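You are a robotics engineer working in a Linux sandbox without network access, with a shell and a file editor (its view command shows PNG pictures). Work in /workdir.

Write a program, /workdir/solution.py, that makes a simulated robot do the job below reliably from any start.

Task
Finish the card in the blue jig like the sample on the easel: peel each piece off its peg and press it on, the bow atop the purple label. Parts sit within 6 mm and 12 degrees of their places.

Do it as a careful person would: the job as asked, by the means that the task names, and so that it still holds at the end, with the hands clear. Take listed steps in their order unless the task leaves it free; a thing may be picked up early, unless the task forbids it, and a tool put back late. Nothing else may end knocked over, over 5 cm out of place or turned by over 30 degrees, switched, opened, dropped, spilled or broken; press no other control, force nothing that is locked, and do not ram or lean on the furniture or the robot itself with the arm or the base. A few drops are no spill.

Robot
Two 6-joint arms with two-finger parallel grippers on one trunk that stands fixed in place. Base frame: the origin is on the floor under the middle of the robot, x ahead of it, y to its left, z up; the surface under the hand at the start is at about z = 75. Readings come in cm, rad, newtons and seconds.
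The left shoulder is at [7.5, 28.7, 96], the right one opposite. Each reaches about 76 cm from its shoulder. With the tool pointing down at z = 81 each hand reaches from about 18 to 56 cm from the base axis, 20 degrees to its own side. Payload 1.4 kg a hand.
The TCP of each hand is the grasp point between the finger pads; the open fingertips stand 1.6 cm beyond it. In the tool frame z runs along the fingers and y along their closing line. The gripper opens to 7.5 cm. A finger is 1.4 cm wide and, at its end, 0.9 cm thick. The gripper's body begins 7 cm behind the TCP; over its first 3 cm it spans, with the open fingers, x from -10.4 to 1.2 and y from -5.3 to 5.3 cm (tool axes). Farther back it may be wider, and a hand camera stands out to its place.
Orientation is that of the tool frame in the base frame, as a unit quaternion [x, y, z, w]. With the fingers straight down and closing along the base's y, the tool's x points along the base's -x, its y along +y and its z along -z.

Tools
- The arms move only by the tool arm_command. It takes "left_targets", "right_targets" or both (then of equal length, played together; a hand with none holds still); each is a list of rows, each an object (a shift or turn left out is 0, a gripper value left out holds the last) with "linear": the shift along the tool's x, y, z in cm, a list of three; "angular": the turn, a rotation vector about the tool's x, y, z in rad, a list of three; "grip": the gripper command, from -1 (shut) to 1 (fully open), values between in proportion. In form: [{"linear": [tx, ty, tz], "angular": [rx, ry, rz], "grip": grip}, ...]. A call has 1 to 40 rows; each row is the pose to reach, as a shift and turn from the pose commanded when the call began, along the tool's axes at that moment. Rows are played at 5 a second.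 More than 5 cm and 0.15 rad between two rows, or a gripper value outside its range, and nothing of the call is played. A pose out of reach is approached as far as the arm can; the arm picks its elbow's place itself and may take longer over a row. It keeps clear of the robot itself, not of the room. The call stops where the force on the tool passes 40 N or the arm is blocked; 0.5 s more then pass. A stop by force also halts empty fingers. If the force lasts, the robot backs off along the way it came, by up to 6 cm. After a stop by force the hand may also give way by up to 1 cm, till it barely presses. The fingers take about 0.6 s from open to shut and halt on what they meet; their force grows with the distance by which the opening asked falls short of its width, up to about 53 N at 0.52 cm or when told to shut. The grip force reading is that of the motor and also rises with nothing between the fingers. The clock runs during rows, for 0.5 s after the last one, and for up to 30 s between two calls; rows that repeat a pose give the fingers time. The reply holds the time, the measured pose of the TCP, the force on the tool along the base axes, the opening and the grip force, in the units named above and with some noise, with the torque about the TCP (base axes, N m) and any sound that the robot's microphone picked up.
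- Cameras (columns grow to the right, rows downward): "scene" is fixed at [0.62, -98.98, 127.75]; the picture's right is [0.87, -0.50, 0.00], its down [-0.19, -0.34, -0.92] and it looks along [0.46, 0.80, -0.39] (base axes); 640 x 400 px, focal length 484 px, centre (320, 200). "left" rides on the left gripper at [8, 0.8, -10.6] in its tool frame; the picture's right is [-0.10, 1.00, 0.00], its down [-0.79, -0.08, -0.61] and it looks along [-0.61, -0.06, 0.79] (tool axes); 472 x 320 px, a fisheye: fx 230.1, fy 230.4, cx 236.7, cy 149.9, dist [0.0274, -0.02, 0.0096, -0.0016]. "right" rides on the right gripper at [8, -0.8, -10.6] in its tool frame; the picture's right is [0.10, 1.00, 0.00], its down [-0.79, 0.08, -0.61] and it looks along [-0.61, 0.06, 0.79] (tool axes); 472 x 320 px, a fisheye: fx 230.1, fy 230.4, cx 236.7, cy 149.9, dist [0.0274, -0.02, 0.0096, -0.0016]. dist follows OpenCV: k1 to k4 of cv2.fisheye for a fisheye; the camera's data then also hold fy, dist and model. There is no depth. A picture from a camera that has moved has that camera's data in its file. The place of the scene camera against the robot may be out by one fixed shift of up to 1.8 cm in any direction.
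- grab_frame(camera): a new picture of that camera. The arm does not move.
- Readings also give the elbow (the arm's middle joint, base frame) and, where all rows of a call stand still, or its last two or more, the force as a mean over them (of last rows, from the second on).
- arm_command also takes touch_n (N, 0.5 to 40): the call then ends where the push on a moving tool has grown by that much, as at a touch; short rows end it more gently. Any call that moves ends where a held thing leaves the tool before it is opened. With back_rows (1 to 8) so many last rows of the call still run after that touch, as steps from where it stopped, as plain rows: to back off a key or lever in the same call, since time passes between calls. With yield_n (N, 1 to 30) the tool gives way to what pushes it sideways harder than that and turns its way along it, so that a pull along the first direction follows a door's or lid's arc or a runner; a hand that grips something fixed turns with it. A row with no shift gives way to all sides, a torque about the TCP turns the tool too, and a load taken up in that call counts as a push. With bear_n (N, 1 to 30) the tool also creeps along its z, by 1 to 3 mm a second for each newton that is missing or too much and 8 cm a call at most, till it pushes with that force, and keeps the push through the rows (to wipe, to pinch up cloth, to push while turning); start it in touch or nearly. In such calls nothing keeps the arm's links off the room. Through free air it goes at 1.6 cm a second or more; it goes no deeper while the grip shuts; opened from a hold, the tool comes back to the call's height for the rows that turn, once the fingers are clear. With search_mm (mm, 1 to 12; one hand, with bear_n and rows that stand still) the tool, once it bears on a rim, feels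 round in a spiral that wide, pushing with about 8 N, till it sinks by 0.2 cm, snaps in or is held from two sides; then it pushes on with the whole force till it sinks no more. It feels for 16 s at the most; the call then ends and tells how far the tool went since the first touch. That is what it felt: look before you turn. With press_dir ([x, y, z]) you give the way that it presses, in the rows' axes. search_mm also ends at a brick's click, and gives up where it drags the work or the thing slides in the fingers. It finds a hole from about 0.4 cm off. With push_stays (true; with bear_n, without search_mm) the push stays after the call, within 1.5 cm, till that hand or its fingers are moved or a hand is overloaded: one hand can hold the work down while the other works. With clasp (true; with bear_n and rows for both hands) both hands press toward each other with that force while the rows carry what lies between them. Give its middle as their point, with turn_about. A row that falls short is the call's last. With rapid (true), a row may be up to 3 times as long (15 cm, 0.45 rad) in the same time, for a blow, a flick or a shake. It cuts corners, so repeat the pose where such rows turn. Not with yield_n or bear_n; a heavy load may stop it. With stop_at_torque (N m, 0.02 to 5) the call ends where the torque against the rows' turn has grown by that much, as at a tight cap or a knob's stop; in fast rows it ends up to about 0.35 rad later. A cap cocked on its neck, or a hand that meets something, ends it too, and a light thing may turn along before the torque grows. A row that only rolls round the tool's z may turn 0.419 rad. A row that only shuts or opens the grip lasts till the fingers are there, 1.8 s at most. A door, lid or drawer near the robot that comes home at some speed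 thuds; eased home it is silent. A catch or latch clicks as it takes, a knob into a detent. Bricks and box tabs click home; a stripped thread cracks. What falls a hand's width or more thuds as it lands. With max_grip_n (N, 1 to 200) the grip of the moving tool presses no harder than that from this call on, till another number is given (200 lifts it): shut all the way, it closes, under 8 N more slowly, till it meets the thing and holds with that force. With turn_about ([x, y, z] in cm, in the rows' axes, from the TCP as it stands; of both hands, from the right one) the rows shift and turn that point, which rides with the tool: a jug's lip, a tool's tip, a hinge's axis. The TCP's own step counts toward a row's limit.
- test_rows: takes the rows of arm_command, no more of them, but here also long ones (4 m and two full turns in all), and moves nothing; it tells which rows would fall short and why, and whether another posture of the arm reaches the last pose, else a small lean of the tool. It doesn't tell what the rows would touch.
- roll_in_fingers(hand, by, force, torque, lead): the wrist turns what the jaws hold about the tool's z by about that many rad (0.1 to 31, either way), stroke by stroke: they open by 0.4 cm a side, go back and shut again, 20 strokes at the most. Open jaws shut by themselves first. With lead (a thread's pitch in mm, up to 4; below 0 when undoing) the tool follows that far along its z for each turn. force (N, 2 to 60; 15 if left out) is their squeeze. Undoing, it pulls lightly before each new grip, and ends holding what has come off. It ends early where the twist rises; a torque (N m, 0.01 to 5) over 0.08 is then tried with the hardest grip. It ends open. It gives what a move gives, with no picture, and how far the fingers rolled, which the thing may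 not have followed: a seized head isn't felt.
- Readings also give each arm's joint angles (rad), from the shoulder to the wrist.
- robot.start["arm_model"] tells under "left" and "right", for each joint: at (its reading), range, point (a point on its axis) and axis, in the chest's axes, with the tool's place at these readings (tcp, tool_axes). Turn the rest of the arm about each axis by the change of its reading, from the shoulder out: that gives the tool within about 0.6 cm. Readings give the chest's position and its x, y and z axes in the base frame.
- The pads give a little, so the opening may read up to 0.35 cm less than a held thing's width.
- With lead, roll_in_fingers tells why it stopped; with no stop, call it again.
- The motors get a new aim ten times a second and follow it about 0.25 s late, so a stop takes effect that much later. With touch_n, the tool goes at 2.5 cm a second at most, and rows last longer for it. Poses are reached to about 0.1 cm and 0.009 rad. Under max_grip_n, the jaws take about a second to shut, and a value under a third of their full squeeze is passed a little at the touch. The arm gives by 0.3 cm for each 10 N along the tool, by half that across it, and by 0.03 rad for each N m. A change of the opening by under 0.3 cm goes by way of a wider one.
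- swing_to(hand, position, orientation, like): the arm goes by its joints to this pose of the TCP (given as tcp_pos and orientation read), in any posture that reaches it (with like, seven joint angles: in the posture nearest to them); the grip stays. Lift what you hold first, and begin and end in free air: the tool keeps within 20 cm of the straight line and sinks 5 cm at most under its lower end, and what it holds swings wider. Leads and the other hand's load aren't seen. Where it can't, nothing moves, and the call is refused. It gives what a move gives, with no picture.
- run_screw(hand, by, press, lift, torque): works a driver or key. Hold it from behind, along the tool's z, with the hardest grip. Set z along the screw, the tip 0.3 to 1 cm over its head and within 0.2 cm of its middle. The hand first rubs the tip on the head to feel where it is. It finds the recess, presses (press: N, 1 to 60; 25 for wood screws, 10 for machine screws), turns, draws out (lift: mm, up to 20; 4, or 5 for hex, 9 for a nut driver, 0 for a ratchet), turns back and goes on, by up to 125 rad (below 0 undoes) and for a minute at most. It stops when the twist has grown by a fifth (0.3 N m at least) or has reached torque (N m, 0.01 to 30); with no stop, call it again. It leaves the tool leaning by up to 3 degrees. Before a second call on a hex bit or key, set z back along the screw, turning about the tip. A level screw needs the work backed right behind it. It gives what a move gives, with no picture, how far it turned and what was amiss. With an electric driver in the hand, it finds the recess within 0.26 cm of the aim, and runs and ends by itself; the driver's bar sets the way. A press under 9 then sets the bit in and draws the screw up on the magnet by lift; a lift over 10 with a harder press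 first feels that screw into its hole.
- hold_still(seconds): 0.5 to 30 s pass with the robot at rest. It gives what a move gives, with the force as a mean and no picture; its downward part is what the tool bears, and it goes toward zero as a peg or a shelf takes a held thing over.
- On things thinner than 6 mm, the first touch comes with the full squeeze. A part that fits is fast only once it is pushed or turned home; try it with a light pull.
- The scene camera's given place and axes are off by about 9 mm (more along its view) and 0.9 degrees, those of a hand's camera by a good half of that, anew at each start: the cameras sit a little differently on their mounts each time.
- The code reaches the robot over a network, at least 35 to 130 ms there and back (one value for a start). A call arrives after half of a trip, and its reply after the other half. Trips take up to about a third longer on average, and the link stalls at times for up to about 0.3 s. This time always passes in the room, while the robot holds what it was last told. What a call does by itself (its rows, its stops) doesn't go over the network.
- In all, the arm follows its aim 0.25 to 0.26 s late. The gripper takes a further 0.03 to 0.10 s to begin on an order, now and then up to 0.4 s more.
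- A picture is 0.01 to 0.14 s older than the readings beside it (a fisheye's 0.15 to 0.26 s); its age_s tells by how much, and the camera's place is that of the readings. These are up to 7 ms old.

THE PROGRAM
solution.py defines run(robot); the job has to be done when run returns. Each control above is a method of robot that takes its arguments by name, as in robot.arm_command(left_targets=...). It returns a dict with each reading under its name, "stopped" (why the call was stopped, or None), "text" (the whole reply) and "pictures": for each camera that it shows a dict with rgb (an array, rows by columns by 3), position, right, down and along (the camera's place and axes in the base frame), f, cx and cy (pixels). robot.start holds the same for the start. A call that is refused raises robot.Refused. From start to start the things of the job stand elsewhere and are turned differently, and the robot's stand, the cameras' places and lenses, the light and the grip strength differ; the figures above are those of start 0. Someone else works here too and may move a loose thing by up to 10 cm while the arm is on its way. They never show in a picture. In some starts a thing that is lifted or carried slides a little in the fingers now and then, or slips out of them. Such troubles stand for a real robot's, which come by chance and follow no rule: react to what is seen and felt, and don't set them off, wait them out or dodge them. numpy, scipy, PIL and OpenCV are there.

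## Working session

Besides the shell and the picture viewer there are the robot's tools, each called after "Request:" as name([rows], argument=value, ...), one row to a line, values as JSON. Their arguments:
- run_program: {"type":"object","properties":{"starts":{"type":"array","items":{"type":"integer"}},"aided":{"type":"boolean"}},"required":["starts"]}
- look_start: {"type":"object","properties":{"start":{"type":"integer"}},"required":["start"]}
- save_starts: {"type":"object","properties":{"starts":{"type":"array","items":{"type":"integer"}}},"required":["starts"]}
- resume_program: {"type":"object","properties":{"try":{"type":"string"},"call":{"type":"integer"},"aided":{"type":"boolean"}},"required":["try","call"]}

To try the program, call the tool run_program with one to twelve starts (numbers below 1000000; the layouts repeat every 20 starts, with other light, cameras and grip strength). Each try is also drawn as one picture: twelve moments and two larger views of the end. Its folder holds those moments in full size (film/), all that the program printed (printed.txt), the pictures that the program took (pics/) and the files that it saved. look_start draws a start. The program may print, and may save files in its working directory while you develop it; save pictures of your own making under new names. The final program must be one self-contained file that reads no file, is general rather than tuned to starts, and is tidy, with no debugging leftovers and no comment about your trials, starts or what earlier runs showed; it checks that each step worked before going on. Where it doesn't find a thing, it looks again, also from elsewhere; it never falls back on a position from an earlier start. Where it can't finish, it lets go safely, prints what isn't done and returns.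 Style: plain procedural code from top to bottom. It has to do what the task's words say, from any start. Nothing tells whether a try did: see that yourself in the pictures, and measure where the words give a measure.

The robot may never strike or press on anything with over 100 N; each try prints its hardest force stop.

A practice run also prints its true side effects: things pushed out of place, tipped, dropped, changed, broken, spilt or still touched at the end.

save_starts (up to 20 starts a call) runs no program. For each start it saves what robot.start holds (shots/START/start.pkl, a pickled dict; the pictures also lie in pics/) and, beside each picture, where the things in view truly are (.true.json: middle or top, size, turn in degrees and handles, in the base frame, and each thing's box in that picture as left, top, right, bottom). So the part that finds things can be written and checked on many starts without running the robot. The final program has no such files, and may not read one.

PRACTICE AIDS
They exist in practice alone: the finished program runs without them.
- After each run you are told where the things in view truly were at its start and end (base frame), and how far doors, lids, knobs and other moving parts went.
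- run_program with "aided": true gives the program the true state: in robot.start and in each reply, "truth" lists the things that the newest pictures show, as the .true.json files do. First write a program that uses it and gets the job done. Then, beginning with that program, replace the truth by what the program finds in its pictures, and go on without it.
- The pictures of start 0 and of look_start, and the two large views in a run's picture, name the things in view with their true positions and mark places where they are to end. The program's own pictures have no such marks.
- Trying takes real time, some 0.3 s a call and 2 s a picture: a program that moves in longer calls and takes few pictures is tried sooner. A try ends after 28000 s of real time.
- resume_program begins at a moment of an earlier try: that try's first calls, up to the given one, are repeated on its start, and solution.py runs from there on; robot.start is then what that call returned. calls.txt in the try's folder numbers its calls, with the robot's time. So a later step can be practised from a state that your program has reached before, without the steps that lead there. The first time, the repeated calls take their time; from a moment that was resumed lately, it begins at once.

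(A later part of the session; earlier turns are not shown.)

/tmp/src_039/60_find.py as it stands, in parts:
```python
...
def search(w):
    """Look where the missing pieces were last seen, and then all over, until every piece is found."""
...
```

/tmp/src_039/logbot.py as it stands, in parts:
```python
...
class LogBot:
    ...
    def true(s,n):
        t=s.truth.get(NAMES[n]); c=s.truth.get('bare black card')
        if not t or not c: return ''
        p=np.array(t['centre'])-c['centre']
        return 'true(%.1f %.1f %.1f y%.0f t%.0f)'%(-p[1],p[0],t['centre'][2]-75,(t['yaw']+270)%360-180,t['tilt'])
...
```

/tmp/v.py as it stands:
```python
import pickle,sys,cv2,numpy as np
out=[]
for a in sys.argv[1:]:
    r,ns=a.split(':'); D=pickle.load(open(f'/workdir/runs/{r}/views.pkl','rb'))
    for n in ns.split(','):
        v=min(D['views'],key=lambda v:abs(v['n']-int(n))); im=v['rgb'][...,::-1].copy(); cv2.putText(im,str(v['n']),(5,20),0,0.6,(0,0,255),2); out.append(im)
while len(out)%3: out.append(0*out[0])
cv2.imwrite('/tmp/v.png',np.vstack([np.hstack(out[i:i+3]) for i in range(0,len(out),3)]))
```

```bash
cd /workdir; cat > /tmp/bw.py <<'E'
import re,glob,sys,numpy as np
G={'moon':(0.16,3.19),'pumpkin':(-2.66,-3.16),'bat':(2.04,-1.89),'banner':(2.04,-4.84),'label':(0.56,2.9),'bow':(0.56,3.83)}
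n=sys.argv[1]; thr=float(sys.argv[3]) if len(sys.argv)>3 else 0
for f in sorted(glob.glob('/workdir/runs/%s_*/log.txt'%sys.argv[2])):
    if '038_start31' in f: continue
    st=None; tilt=None
    for l in open(f):
        if l.startswith('MEASURE '+n) and 'true(' in l:
            t=re.search(r'true\((\S+) (\S+) (\S+) y(\S+) t(\S+)\)',l); x,y,z,a,tl=map(float,t.groups())
            if st and st.get('put'):
                m=np.hypot(x-G[n][0],y-G[n][1])
                if m>=thr or (abs(a)>7 and n!='moon'): print(f.split('/')[3],st['g'],'tilt',st['tilt'],'gap',st.get('gap'),'-> miss %.2f (%.1f %.1f) ang %d'%(m,x-G[n][0],y-G[n][1],a))
            st=None; tilt=tl
        elif l.startswith('GRASP '+n) and 'cost' in l:
            s=l.split(); st={'g':' '.join([s[4][0],'c'+s[6],'fall'+s[10],'w'+s[12],'lean'+s[14]]),'tilt':tilt}
        elif st and l.startswith('  held'): st['gap']=re.search(r'gap (\S+)',l).group(1)
        elif st and l.startswith('PUT '+n+' ok'):
            x,y=map(float,re.search(r'\((\S+) (\S+)',l).groups()); st['put']=np.hypot(x-G[n][0],y-G[n][1])<1
E
python /tmp/bw.py bow '03[3-9]'; for n in label banner bat pumpkin moon; do echo $n; python /tmp/bw.py $n '03[3-9]' 0.33; done
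```

```text
033_start19 l c1.2 fall0.00 w2.0/3.3 lean-9 tilt 31.0 gap 1.73 -> miss 0.61 (-0.6 -0.2) ang 1
033_start19 l c5.9 fall0.00 w2.4/3.7 lean0 tilt 0.0 gap 1.2 -> miss 0.09 (-0.1 0.1) ang 0
033_start19 l c1.8 fall0.00 w3.4/4.7 lean9 tilt 0.0 gap 3.32 -> miss 0.77 (0.2 -0.7) ang -1
033_start19 l c0.2 fall0.00 w3.4/4.7 lean0 tilt 0.0 gap 3.49 -> miss 0.14 (-0.1 -0.1) ang -1
033_start19 l c4.0 fall0.00 w3.5/4.8 lean-7 tilt 0.0 gap 3.44 -> miss 0.19 (0.1 -0.1) ang -1
034_start1 l c0.8 fall0.00 w3.5/4.8 lean0 tilt 180.0 gap 3.36 -> miss 0.14 (0.0 -0.1) ang 174
034_start4 l c0.2 fall0.00 w3.4/4.7 lean0 tilt 0.0 gap 3.33 -> miss 0.08 (0.0 0.1) ang -2
034_start5 r c3.3 fall0.00 w3.4/4.7 lean19 tilt 0.0 gap 3.42 -> miss 0.36 (0.1 -0.3) ang 6
034_start6 r c0.8 fall0.00 w3.5/4.8 lean0 tilt 0.0 gap 3.41 -> miss 0.35 (-0.3 -0.2) ang -4
035_start10 r c4.8 fall0.00 w0.8/2.1 lean9 tilt 17.0 gap 0.72 -> miss 0.16 (0.1 0.1) ang -13
035_start10 l c0.1 fall0.00 w3.4/4.7 lean0 tilt 0.0 gap 3.3 -> miss 0.14 (-0.1 -0.1) ang 0
035_start11 l c2.2 fall0.00 w3.4/4.7 lean10 tilt 0.0 gap 3.31 -> miss 0.27 (0.1 -0.2) ang 2
035_start13 r c6.0 fall0.00 w3.6/4.9 lean0 tilt 0.0 gap 3.5 -> miss 0.25 (0.2 0.1) ang 2
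035_start14 l c2.3 fall0.00 w3.5/4.8 lean0 tilt 0.0 gap 3.41 -> miss 0.08 (0.0 0.1) ang -5
035_start7 l c2.8 fall0.00 w0.8/2.1 lean-9 tilt 0.0 gap 0.75 -> miss 0.26 (-0.3 -0.0) ang -3
035_start8 l c0.3 fall0.00 w3.4/4.7 lean0 tilt 0.0 gap 3.29 -> miss 0.05 (0.0 -0.0) ang -2
037_start11 l c3.9 fall0.00 w1.0/2.3 lean9 tilt 0.0 gap 0.75 -> miss 0.31 (-0.3 0.2) ang -8
037_start11 l c0.4 fall0.00 w3.4/4.7 lean0 tilt 0.0 gap 3.29 -> miss 0.23 (0.0 -0.2) ang 3
037_start11 l c0.3 fall0.00 w3.4/4.7 lean0 tilt 0.0 gap 3.36 -> miss 0.27 (0.1 -0.2) ang 2
037_start15 l c4.8 fall0.00 w0.8/2.1 lean19 tilt 0.0 gap 0.69 -> miss 0.16 (-0.2 -0.0) ang -2
037_start16 l c1.2 fall0.00 w0.8/2.1 lean0 tilt 0.0 gap 0.76 -> miss 0.17 (0.0 0.2) ang -8
037_start16 l c1.1 fall0.00 w3.4/4.7 lean0 tilt 0.0 gap 3.3 -> miss 0.14 (-0.1 -0.1) ang -1
037_start18 l c2.6 fall0.00 w1.0/2.3 lean9 tilt 0.0 gap 0.75 -> miss 0.23 (-0.2 0.2) ang -10
037_start18 l c0.1 fall0.00 w3.4/4.7 lean0 tilt 0.0 gap 3.43 -> miss 0.25 (0.2 0.1) ang 0
037_start18 l c0.2 fall0.00 w3.4/4.7 lean0 tilt 0.0 gap 3.32 -> miss 0.09 (-0.1 0.1) ang -1
037_start2 l c0.2 fall0.00 w3.4/4.7 lean0 tilt 0.0 gap 3.3 -> miss 0.08 (0.0 0.1) ang -7
037_start9 r c2.8 fall0.00 w3.4/4.7 lean0 tilt 0.0 gap 3.31 -> miss 0.23 (0.0 -0.2) ang -1
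038_start1 l c0.1 fall0.00 w3.4/4.7 lean0 tilt 0.0 gap 3.33 -> miss 0.14 (-0.1 -0.1) ang -2
038_start13 r c6.0 fall0.00 w3.6/4.9 lean0 tilt 0.0 gap 3.51 -> miss 0.16 (-0.2 -0.0) ang 3
038_start19 l c4.3 fall0.02 w0.8/2.1 lean-19 tilt 31.0 gap 0.7 -> miss 0.84 (0.8 -0.0) ang 4
038_start19 l c0.2 fall0.00 w3.4/4.7 lean0 tilt 0.0 gap 3.35 -> miss 0.08 (0.0 0.1) ang -2
038_start5 r c5.6 fall0.00 w1.0/2.3 lean19 tilt 0.0 gap 0.74 -> miss 0.36 (0.1 -0.3) ang 3
039_start19 l c2.8 fall0.16 w0.8/2.1 lean-9 tilt 31.0 gap 0.72 -> miss 0.57 (0.5 0.2) ang 5
039_start19 l c1.4 fall0.00 w0.8/2.1 lean0 tilt 0.0 gap 0.9 -> miss 0.47 (0.4 0.2) ang 3
039_start27 l c3.6 fall0.05 w0.8/2.1 lean-10 tilt 0.0 gap 0.74 -> miss 0.17 (-0.2 0.1) ang 4
039_start31 l c3.8 fall0.00 w3.4/4.1 lean9 tilt 0.0 gap 3.36 -> miss 0.14 (0.0 -0.1) ang 1
039_start39 l c3.4 fall0.26 w0.8/1.5 lean0 tilt 31.0 gap 0.75 -> miss 0.66 (0.6 0.2) ang 3
039_start39 l c1.6 fall0.00 w1.0/2.3 lean0 tilt 0.0 gap 0.8 -> miss 0.09 (-0.1 0.1) ang 1
039_start39 l c0.1 fall0.00 w3.4/4.7 lean0 tilt 0.0 gap 3.29 -> miss 0.14 (-0.1 -0.1) ang -2
039_start39 l c1.1 fall0.00 w0.8/2.1 lean0 tilt 0.0 gap 0.72 -> miss 0.35 (0.3 0.1) ang 4
039_start39 l c1.3 fall0.00 w0.8/2.1 lean0 tilt 0.0 gap 0.79 -> miss 0.25 (0.2 0.1) ang 3
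039_start39 l c1.3 fall0.00 w0.8/2.1 lean0 tilt 1.0 gap 0.81 -> miss 0.36 (0.2 0.3) ang 4
label
037_start11 l c0.8 fall0.00 w3.6/4.9 lean0 tilt 0.0 gap 3.53 -> miss 0.64 (-0.6 0.3) ang 0
banner
034_start6 l c1.1 fall0.00 w5.0/6.3 lean0 tilt 0.0 gap 4.95 -> miss 0.64 (-0.6 0.0) ang 0
037_start9 r c1.0 fall0.00 w5.0/6.3 lean0 tilt 0.0 gap 4.95 -> miss 0.57 (-0.4 -0.4) ang 1
bat
035_start14 r c0.8 fall0.00 w4.8/6.1 lean0 tilt 0.0 gap 4.72 -> miss 0.35 (0.2 -0.3) ang 1
038_start5 r c2.8 fall0.02 w4.8/6.1 lean9 tilt 12.0 gap 4.68 -> miss 0.43 (-0.1 -0.4) ang 0
pumpkin
moon
035_start14 l c0.7 fall0.00 w5.9/7.2 lean0 tilt 0.0 gap 5.75 -> miss 0.39 (0.2 0.3) ang 47
```

```bash
cd /workdir; grep -l DRAG runs/*/log.txt; awk '/^MEASURE bow try 2/,/^MEASURE bow try 3/' runs/039_start37/log.txt | cut -c1-170 | head -22;  awk '/^MEASURE bow try 5/,/^MEASURE bow try 7/' runs/039_start37/log.txt | grep -A7 hover | cut -c1-170; python /tmp/v.py 039_start37:343,346,361,364,400,421
```

```text
runs/033_start17/log.txt
runs/035_start11/log.txt
runs/035_start14/log.txt
runs/036_start17/log.txt
MEASURE bow try 2 True (16.78 -10.37 0.28 y-142 t0) true(16.8 -10.4 0.4 y-139 t0) miss 21.62 142 #339
GRASP bow ready True left cost 28.5 final 0 fall 0.00 w 1.2/2.5 lean -12 (17.86 -9.37 0.28 y-87 t12)
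    #340 l n12 [4.14 4.22 1.52] -> (18.18 -8.67 3.32 y-87 t11) F [ 2 -2  0] gap 7.5 0.1  
    #341 l n2 [] max_g=200 -> (18.22 -8.61 3.35 y-87 t12) F [0 0 0] gap 2.49 0.1  
   look #343 l agree 147/70 (18.02 -8.61 3.29 y-86 t12) rest [ 0.2   0.21  0.02 -0.01  0.21 -0.06]
   fit bow (16.78 -10.37 0.28 y-142 t0) [0.] [0.]
    #344 l n4 [0.08 0.2  1.58] -> (17.70 -9.05 1.86 y-87 t12) F [ 2 -2  0] gap 2.49 0.1  
   look #346 l agree 58/25 (17.65 -8.94 1.85 y-87 t12) rest [ 0.25 -0.   -0.06  0.1   0.23 -0.07]
   fit bow (16.78 -10.37 0.28 y-142 t0) [0.] [0.]
    #347 l n3 [-0.12 -0.2   0.77] -> (17.89 -9.00 1.16 y-87 t12) F [0 2 1] gap 2.49 0.1  
  hover (17.86 -9.37 0.28 y-87 t12) (16.78 -10.37 0.28 y-142 t0) true(16.8 -10.4 0.4 y-139 t0)
    #348 l n7 [0.12 0.05 1.04] -> (17.86 -9.21 0.65 y-87 t12) F [ 6 -4  9] gap 2.49 0.2  
  touch 0.37
    #349 l n7 [ 0.19 -0.09 -3.24] -> (17.83 -8.80 3.21 y-87 t12) F [-2  4  0] gap 2.49 0.0  
    #350 l n2 [] max_g=200 -> (17.90 -8.89 3.29 y-87 t12) F [ 1 -2 -1] gap 7.51 0.0  
PICK bow FAILED #350
    #351 l n6 [-4.44  1.85 -1.21] -> (15.94 -4.88 3.44 y-75 t30) F [-2  1  2] gap 7.51 0.1  
   look #353 l agree 290/122 (16.08 -4.79 3.51 y-75 t30) rest [-0.09 -0.35  0.    0.12  0.04  0.02]
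   fit bow (16.75 -10.34 0.37 y-142 t4) [0.78] [0.87]
   fit bow (16.76 -10.36 0.28 y-142 t0) [0.81] [0.85]
    #354 l n10 [-1.    0.93 -0.42] -> (14.74 -3.81 3.34 y-120 t20) F [0 0 0] gap 7.51 0.1  
   look #356 l agree 226/101 (14.76 -3.70 3.24 y-120 t20) rest [ 0.05 -0.33  0.33  0.13 -0.01 -0.1 ]
  hover (17.87 -9.46 0.39 y-87 t16) (16.77 -10.37 0.28 y-142 t0) true(16.8 -10.4 0.4 y-139 t0)
    #401 l n5 [ 0.02 -0.01  0.79] -> (17.95 -9.51 0.54 y-87 t16) F [ 5 -3  6] gap 1.9 0.1  
  touch 0.15
    #402 l n2 [-0.1  -0.01 -0.21] -> (17.95 -9.42 0.58 y-87 t16) F [-1  2  4] gap 1.9 0.1  
    #403 l n2 [-0.03 -0.   -0.14] -> (17.91 -9.44 0.59 y-87 t16) F [0 2 2] gap 1.9 0.3  
    #404 l n2 [] max_g=7.5 -> (17.81 -9.42 0.70 y-87 t16) F [-1  3  3] gap 0.0 0.3  
    #405 l n7 [ 0.23 -0.03 -3.29] -> (17.92 -8.73 3.76 y-87 t16) F [ 0 -1 -1] gap 0.0 0.0  
    #406 l n2 [] max_g=200 -> (17.96 -8.71 3.85 y-87 t16) F [-1  2  0] gap 7.48 0.2  
--
  hover (17.84 -9.37 0.28 y-86 t12) (16.76 -10.37 0.28 y-141 t0) true(16.8 -10.4 0.4 y-139 t0)
    #422 l n6 [0.22 0.14 0.9 ] -> (17.91 -9.21 0.29 y-86 t12) F [ 2 -3  3] gap 1.83 0.1  
  touch 0.01
    #423 l n2 [ 0.02 -0.   -0.08] -> (17.91 -9.21 0.29 y-86 t12) F [ 1 -2  2] gap 1.83 0.0  
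    #424 l n2 [] max_g=7.5 -> (17.92 -9.26 0.22 y-86 t12) F [ 3 -2  1] gap 0.0 28.3  
    #425 l n7 [ 0.06 -0.1  -3.28] -> (17.88 -8.64 3.21 y-86 t12) F [ 1 -2 -2] gap 0.0 28.2  
    #426 l n2 [] max_g=200 -> (17.91 -8.62 3.33 y-86 t12) F [ 0  0 -1] gap 7.48 0.1  
PICK bow FAILED #426
```

View /tmp/v.png

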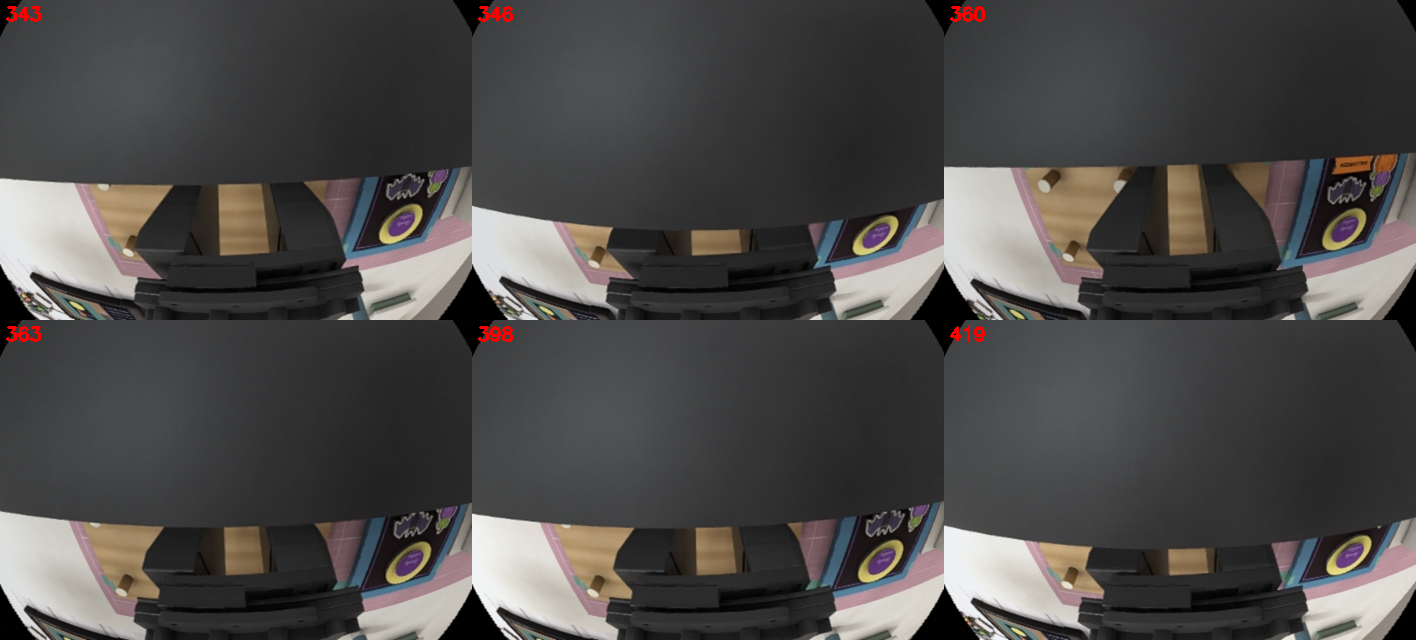

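```bash
cd /workdir; for r in 033_start17 035_start11 035_start14 036_start17; do echo == $r; grep -B14 -A14 -m2 DRAG runs/$r/log.txt | grep -vE '^   (look|fit)' | cut -c1-165 | head -42; done; grep -n -A42 'def drag' /tmp/src_036/*.py | cut -d- -f3- | head -80
```

```text
== 033_start17
    #624 l n18 [ -4.72 -14.88   0.64] -> (14.71 -4.88 3.44 y-60 t20) F [-2  2  0] gap 7.5 0.1  
    #627 l n4 [ 0.27 -0.08  0.2 ] -> (14.71 -5.09 3.48 y-60 t20) F [ 1 -1 -1] gap 7.5 0.1  
MEASURE bow try 2 True (16.77 -10.35 0.28 y-140 t0) true(16.8 -10.4 0.4 y-139 t0) miss 21.60 140 #629
GRASP bow ready True None
    #630 l n4 [-0.01 -0.13 -0.02] -> (14.95 -4.94 3.53 y-60 t20) F [0 1 0] gap 7.5 0.0  
    #633 l n4 [-0.1   0.23  0.09] -> (14.67 -5.14 3.38 y-60 t20) F [ 1  0 -1] gap 7.5 0.0  
MEASURE bow try 3 True (16.78 -10.36 0.28 y-140 t0) true(16.8 -10.4 0.4 y-139 t0) miss 21.61 140 #635
GRASP bow ready True None
DRAG bow #635
    #636 l n4 [-0.11 -0.16 -0.09] -> (14.84 -5.11 3.48 y-60 t20) F [ 2 -2 -1] gap 7.5 0.2  
    #639 l n4 [-0.12 -0.07 -0.04] -> (14.81 -5.04 3.46 y-60 t20) F [-3  2  1] gap 7.5 0.0  
MEASURE bow try 4 True (16.77 -10.36 0.28 y-141 t0) true(16.8 -10.4 0.4 y-139 t0) miss 21.60 141 #641
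GRASP bow ready True None
    #642 l n4 [-0.1   0.1   0.04] -> (14.71 -5.06 3.42 y-60 t20) F [ 1 -2 -1] gap 7.5 0.0  
    #645 l n4 [-0.   -0.03 -0.  ] -> (14.81 -4.96 3.52 y-60 t20) F [-2  2  1] gap 7.5 0.0  
MEASURE bow try 5 True (16.76 -10.36 0.28 y-141 t0) true(16.8 -10.4 0.4 y-139 t0) miss 21.59 141 #647
GRASP bow ready True None
DRAG bow #647
    #648 l n4 [0.08 0.1  0.09] -> (14.66 -5.05 3.37 y-60 t20) F [-1  2  1] gap 7.5 0.0  
    #651 l n4 [ 0.09 -0.06  0.  ] -> (14.76 -4.98 3.45 y-60 t20) F [0 0 1] gap 7.5 0.0  
MEASURE bow try 6 True (16.77 -10.36 0.28 y-141 t0) true(16.8 -10.4 0.4 y-139 t0) miss 21.60 141 #653
GRASP bow ready True None
    #654 l n4 [-0.   -0.02  0.01] -> (14.76 -5.17 3.36 y-60 t20) F [ 3 -3 -1] gap 7.5 0.0  
    #657 l n4 [-0.01 -0.1  -0.1 ] -> (14.84 -4.87 3.62 y-60 t20) F [-3  3  1] gap 7.5 0.1  
MEASURE bow try 7 True (16.76 -10.34 0.28 y-141 t0) true(16.8 -10.4 0.4 y-139 t0) miss 21.58 141 #659
GRASP bow ready True None
== 035_start11
MEASURE pumpkin try 2 True (34.09 9.46 0.40 y96 t0) true(34.1 9.5 0.2 y96 t0) miss 38.87 96 #157
GRASP pumpkin ready True right cost 23.3 final 0 fall 0.00 w 3.8/5.1 lean 0 (35.48 9.62 0.04 y6 t0)
    #158 r n5 [ 1.92 -0.71  2.31] -> (33.93 9.14 3.21 y30 t0) F [-4 -2  2] gap 7.51 0.1  ['head pan, tilt: [0.023, 0.932]']
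    #161 r n2 [] max_g=10 -> (34.13 9.05 2.99 y30 t0) F [1 0 0] gap 0.01 0.1  ['head pan, tilt: [0.023, 0.932]']
    #162 r n4 [-0.03 -0.05  1.59] -> (34.15 9.31 1.55 y30 t0) F [5 2 0] gap 0.01 0.0  ['head pan, tilt: [0.023, 0.932]']
    #163 r n2 [-0.11  0.13  0.54] -> (34.08 9.20 0.95 y30 t0) F [0 0 1] gap 0.01 0.1  ['head pan, tilt: [0.023, 0.932]']
    #164 r n5 [-0.    0.07  0.65] -> (34.06 9.15 0.44 y30 t0) F [-1  0  1] gap 0.01 0.0  ['head pan, tilt: [0.023, 0.932]']
    #165 r n3 [0.05 0.03 0.29] -> (34.20 9.16 0.40 y30 t0) F [8 3 5] gap 0.01 0.0  ['head pan, tilt: [0.023, 0.932]']
  touch -0.00
    #166 r n8 [-1.52 -0.09 -0.07] bear_=3 -> (33.71 8.99 0.33 y30 t2) F [-1 -4  5] gap 0.01 0.2  ['head pan, tilt: [0.023, 0.932]']
    #167 r n7 [ 0.29 -0.13 -3.18] -> (33.05 8.57 2.78 y30 t0) F [-1  0 -1] gap 0.01 0.0  ['head pan, tilt: [0.023, 0.932]']
    #168 r n2 [] max_g=200 -> (33.00 8.46 2.82 y30 t0) F [ 3  1 -1] gap 7.47 0.0  ['head pan, tilt: [0.023, 0.932]']
DRAG pumpkin #168
    #169 r n9 [-4.66  0.73 -0.69] -> (30.02 6.24 3.31 y30 t30) F [0 0 2] gap 7.47 0.0  ['head pan, tilt: [0.023, 0.932]']
    #172 r n10 [ 4.94 -0.11  0.54] -> (32.81 7.67 5.66 y30 t10) F [ 3  0 -1] gap 7.47 0.0  ['head pan, tilt: [0.023, 0.932]']
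MEASURE pumpkin try 3 True (34.10 9.46 0.40 y96 t0) true(34.1 9.5 0.2 y96 t0) miss 38.87 96 #174
GRASP pumpkin ready True right cost 23.3 final 0 fall 0.00 w 3.8/5.1 lean 0 (35.49 9.62 0.04 y6 t0)
    #175 r n10 [-4.21  0.13  2.72] -> (30.07 6.16 3.16 y30 t30) F [2 1 1] gap 7.47 0.0  ['head pan, tilt: [0.023, 0.932]']
    #178 r n10 [ 4.98 -0.29  0.4 ] -> (32.70 7.69 5.61 y30 t10) F [-1 -1 -2] gap 7.47 0.0  ['head pan, tilt: [0.023, 0.932]']
MEASURE pumpkin try 4 True (34.09 9.47 0.40 y96 t0) true(34.1 9.5 0.2 y96 t0) miss 38.87 96 #180
GRASP pumpkin ready True right cost 23.2 final 0 fall 0.00 w 3.8/5.1 lean 0 (35.49 9.63 0.04 y6 t0)
    #181 r n5 [ 1.87 -0.54  2.36] -> (34.02 9.11 2.96 y30 t0) F [1 0 0] gap 7.47 0.0  ['head pan, tilt: [0.023, 0.932]']
    #184 r n2 [] max_g=10 -> (33.95 9.14 3.17 y30 t0) F [0 0 0] gap 0.0 17.8  ['head pan, tilt: [0.023, 0.932]']
    #185 r n4 [0.09 0.12 1.77] -> (34.17 9.02 1.39 y30 t0) F [-5 -2  0] gap 0.0 17.3  ['head pan, tilt: [0.023, 0.932]']
    #186 r n2 [ 0.01 -0.13  0.4 ] -> (34.05 9.27 1.00 y30 t0) F [-2  0  1] gap 0.0 17.2  ['head pan, tilt: [0.023, 0.932]']
    #187 r n2 [0.03 0.11 0.  ] -> (34.21 9.05 0.75 y30 t0) F [ 4  2 -1] gap 0.0 17.5  ['head pan, tilt: [0.023, 0.932]']
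    #188 r n2 [ 0.   -0.14 -0.24] -> (34.09 9.31 1.16 y30 t0) F [-4  0  0] gap 0.0 17.5  ['head pan, tilt: [0.023, 0.932]']
    #189 r n2 [-0.05  0.13  0.15] -> (34.15 9.13 0.91 y30 t0) F [ 5  3 -1] gap 0.0 17.3  ['head pan, tilt: [0.023, 0.932]']
    #190 r n5 [-0.04 -0.03  0.61] -> (34.07 9.32 0.62 y30 t0) F [4 1 1] gap 0.0 17.2  ['head pan, tilt: [0.023, 0.932]']
    #191 r n4 [-0.03  0.18  0.47] -> (34.20 9.26 0.35 y30 t0) F [6 2 6] gap 0.0 17.7  ['head pan, tilt: [0.023, 0.932]']
  touch -0.05
    #192 r n8 [-1.52 -0.09 -0.08] bear_=3 -> (33.81 9.08 0.33 y30 t3) F [ 2 -1  5] gap 0.0 17.4  ['head pan, tilt: [0.023, 0.932]']
    #193 r n7 [ 0.31 -0.13 -3.18] -> (33.16 8.58 2.72 y30 t0) F [ 0 -1 -2] gap 0.0 17.6  ['head pan, tilt: [0.023, 0.932]']
    #194 r n2 [] max_g=200 -> (32.93 8.55 2.84 y30 t0) F [ 2  1 -1] gap 7.5 0.0  ['head pan, tilt: [0.023, 0.932]']
DRAG pumpkin #194
    #195 r n9 [-4.65  0.82 -0.7 ] -> (30.20 6.16 3.11 y30 t30) F [2 2 0] gap 7.5 0.0  ['head pan, tilt: [0.023, 0.932]']
    #198 r n10 [ 4.89 -0.31  0.27] -> (32.62 7.75 5.91 y30 t10) F [-4 -2  0] gap 7.5 0.1  ['head pan, tilt: [0.023, 0.932]']
MEASURE pumpkin try 5 True (34.10 9.47 0.40 y96 t0) true(34.1 9.5 0.2 y96 t0) miss 38.88 96 #200
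GRASP pumpkin ready True right cost 23.2 final 0 fall 0.00 w 3.8/5.1 lean 0 (35.49 9.63 0.04 y6 t0)
    #201 r n10 [-4.05  0.32  2.97] -> (30.22 6.10 3.12 y30 t30) F [1 1 0] gap 7.5 0.0  ['head pan, tilt: [0.023, 0.932]']
    #204 r n10 [ 4.94 -0.39  0.33] -> (32.78 7.70 5.80 y30 t10) F [ 5  1 -1] gap 7.5 0.0  ['head pan, tilt: [0.023, 0.932]']
MEASURE pumpkin try 6 True (34.10 9.47 0.40 y96 t0) true(34.1 9.5 0.2 y96 t0) miss 38.87 96 #206
== 035_start14
    #120 r n14 [ 4.02 -1.33 -1.05] -> (27.61 -7.83 6.25 y-135 t20) F [2 1 0] gap 7.5 0.0  
MEASURE pumpkin try 2 True (26.51 -9.42 0.75 y126 t10) true(26.5 -9.3 0.6 y126 t11) miss 29.84 126 #122
GRASP pumpkin ready True None
    #123 r n17 [ 2.18 -0.43  2.32] -> (26.75 -9.75 3.24 y-60 t0) F [-1 -1  1] gap 7.5 0.1  
    #126 r n2 [] max_g=10 -> (26.76 -9.54 3.29 y-60 t0) F [0 0 0] gap 0.03 0.0  
    #127 r n4 [0.03 0.09 1.57] -> (26.68 -9.62 1.70 y-60 t0) F [1 0 1] gap 0.03 0.1  
    #128 r n2 [0.03 0.   0.39] -> (26.74 -9.65 1.33 y-60 t0) F [0 0 1] gap 0.03 0.0  
    #129 r n5 [-0.04  0.04  0.72] -> (26.78 -9.79 0.83 y-60 t0) F [ 2  1 12] gap 0.03 0.2  
  touch 0.12
    #130 r n2 [-0. -0.  0.] bear_=3 -> (26.73 -9.72 0.90 y-60 t0) F [1 1 7] gap 0.01 0.1  
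    #131 r n7 [ 0.09  0.08 -3.19] -> (26.75 -9.72 3.98 y-60 t0) F [ 0 -1 -2] gap 0.04 0.0  
    #132 r n2 [] max_g=200 -> (26.70 -9.74 3.99 y-60 t0) F [0 0 0] gap 7.47 0.0  
DRAG pumpkin #132
    #133 r n8 [-5.06  0.13 -0.49] -> (24.04 -5.59 4.29 y-60 t10) F [-3 -1  1] gap 7.47 0.1  
    #136 r n17 [ 4.54 -1.54 -0.89] -> (27.74 -7.92 6.13 y-134 t19) F [2 1 0] gap 7.47 0.0  
MEASURE pumpkin try 3 True (26.51 -9.44 0.76 y126 t11) true(26.5 -9.4 0.6 y126 t11) miss 29.84 126 #138
GRASP pumpkin ready True None
    #139 r n11 [-3.41  0.34  4.49] -> (30.16 -5.44 2.71 y-135 t29) F [-2  0  1] gap 7.47 0.0  
    #142 r n15 [ 4.78  1.05 -0.35] -> (26.93 -6.65 5.64 y-105 t9) F [ 3  1 -1] gap 7.47 0.1  
MEASURE pumpkin try 4 True (26.52 -9.42 0.74 y126 t9) true(26.5 -9.4 0.6 y126 t11) miss 29.85 125 #144
GRASP pumpkin ready True right cost 11.8 final 0 fall 0.15 w 3.8/5.1 lean -11 (27.49 -8.75 0.58 y-136 t14)
    #145 r n11 [ 1.72 -1.15  1.55] -> (27.67 -8.64 3.89 y-135 t13) F [0 0 2] gap 7.47 0.0  
    #146 r n2 [] max_g=200 -> (27.62 -8.75 3.86 y-136 t13) F [2 0 0] gap 5.07 0.1  
== 036_start17
    #62 r n19 [ -7.08 -31.61 -23.78] -> (49.18 5.82 22.28 y-90 t0) F [-4  1 -2] gap 7.51 0.1  
    #63 l n24 [ 13.25 -44.07  19.37] -> (17.31 -9.00 3.84 y-90 t24) F [0 1 2] gap 7.48 0.1  ["left hand out of reach, approached as far as the arm can: row 23 (row 2
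    #64 l n4 [-0.16  0.15  0.24] -> (17.13 -9.01 3.46 y-90 t24) F [ 1 -2 -1] gap 7.48 0.0  
    #67 l n2 [] max_g=10 -> (16.86 -9.19 3.21 y-91 t24) F [ 0 -1  0] gap 0.0 0.0  
    #68 l n4 [-0.15 -0.28  1.23] -> (17.09 -9.63 2.04 y-90 t24) F [-2  3  0] gap 0.0 0.1  
    #69 l n2 [-0.02 -0.08  0.44] -> (17.12 -9.72 1.58 y-90 t24) F [-1  2  1] gap 0.0 0.0  
    #70 l n5 [-0.2  -0.03  0.61] -> (17.14 -9.84 0.93 y-90 t24) F [-4  4  2] gap 0.0 0.0  
    #71 l n2 [-0.1  -0.02  0.1 ] -> (17.15 -9.79 0.87 y-90 t24) F [-1  3  2] gap 0.0 0.4  
    #72 l n3 [-0.09 -0.02  0.2 ] -> (17.14 -9.86 0.85 y-90 t24) F [ 3 -2  5] gap 0.0 0.0  
  touch -0.20
    #73 l n14 [-2.71 -0.29 -1.29] bear_=3 -> (17.18 -8.03 0.92 y-89 t27) F [-8  3  5] gap 0.0 0.1  
    #74 l n7 [ 1.54 -0.03 -2.8 ] -> (17.56 -7.15 3.20 y-90 t24) F [-1  0 -2] gap 0.0 0.0  
    #75 l n2 [] max_g=200 -> (17.55 -7.01 3.31 y-90 t24) F [ 0  0 -1] gap 7.49 0.0  
DRAG bow 3 left
    #76 l n8 [-1.47  3.09 -0.87] -> (14.56 -5.06 3.40 y-60 t20) F [ 2 -2 -1] gap 7.49 0.0  
    #79 l n4 [ 0.21 -0.12  0.  ] -> (14.87 -4.90 3.48 y-60 t20) F [-2  2  0] gap 7.49 0.0  
MEASURE bow try 0 True (16.77 -10.36 0.28 y-141 t0) true(16.8 -10.4 0.4 y-139 t0) miss 21.60 141 #81
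    #82 l n23 [-19.6   31.34 -28.43] -> (-26.89 5.28 22.46 y-89 t0) F [-3  0 -2] gap 7.49 0.1  
    #83 r n17 [-5.43 27.85 19.17] -> (21.38 15.07 4.72 y-75 t0) F [0 0 1] gap 7.51 0.0  
    #86 r n23 [ 5.48 -0.18 -0.35] -> (21.83 9.85 5.27 y45 t9) F [ 5  3 -1] gap 7.51 0.1  
MEASURE moon try 0 True (23.02 12.29 0.40 y-0 t0) true(23.0 12.3 0.2 y113 t0) miss 24.62 0 #88
    #89 r n18 [ 2.44 -1.66  1.92] -> (22.60 12.45 3.05 y-45 t1) F [-1 -1  1] gap 7.51 0.1  
    #92 r n2 [] max_g=10 -> (22.64 12.56 3.11 y-45 t0) F [0 0 0] gap 0.0 0.1  
    #93 r n4 [ 0.21 -0.21  1.7 ] -> (22.87 12.40 1.35 y-45 t0) F [-5 -2  0] gap 0.0 0.0  
    #94 r n2 [-0.09 -0.04  0.35] -> (22.86 12.59 1.04 y-45 t0) F [1 0 2] gap 0.0 0.0  
    #95 r n5 [0.07 0.05 0.74] -> (22.81 12.51 0.38 y-45 t0) F [1 1 3] gap 0.0 0.1  
    #96 r n3 [ 0.02 -0.01  0.22] -> (22.86 12.53 0.35 y-45 t0) F [-2  1  7] gap 0.0 0.0  
  touch -0.05
    #97 r n13 [ 1.84 -2.36 -0.17] bear_=3 -> (23.33 12.56 0.39 y-46 t6) F [ 2 10  7] gap 0.0 0.1  
    #98 r n7 [-0.27  0.49 -3.14] -> (25.39 12.42 3.12 y-45 t1) F [ 1  1 -2] gap 0.0 0.2  
    #99 r n2 [] max_g=200 -> (25.43 12.43 3.28 y-45 t0) F [ 1  0 -2] gap 7.51 0.1  
DRAG moon 3 right
    #100 r n9 [-5.08  1.44 -1.5 ] -> (21.37 15.51 4.99 y-75 t0) F [-2 -1  1] gap 7.51 0.2  
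    #103 r n23 [ 5.89 -0.09 -0.2 ] -> (21.83 9.74 5.30 y44 t10) F [ 4  2 -1] gap 7.51 0.1  
MEASURE moon try 0 True (23.02 12.29 0.40 y-0 t0) true(23.0 12.3 0.2 y113 t0) miss 24.61 0 #105
    #106 r n7 [-1.48  0.42  1.91] -> (20.61 8.68 4.12 y45 t9) F [0 0 2] gap 7.51 0.0  
    #109 r n16 [ 3.27 -3.05 -1.78] -> (21.31 12.77 5.63 y-45 t20) F [ 1  1 -1] gap 7.51 0.0  
MEASURE moon try 0 True (22.99 12.28 0.40 y0 t0) true(23.0 12.3 0.2 y113 t0) miss 24.59 0 #111
    #112 r n8 [ 1.65 -1.16  2.41] -> (22.73 12.50 2.92 y-45 t0) F [-4 -2  1] gap 7.51 0.0  
```

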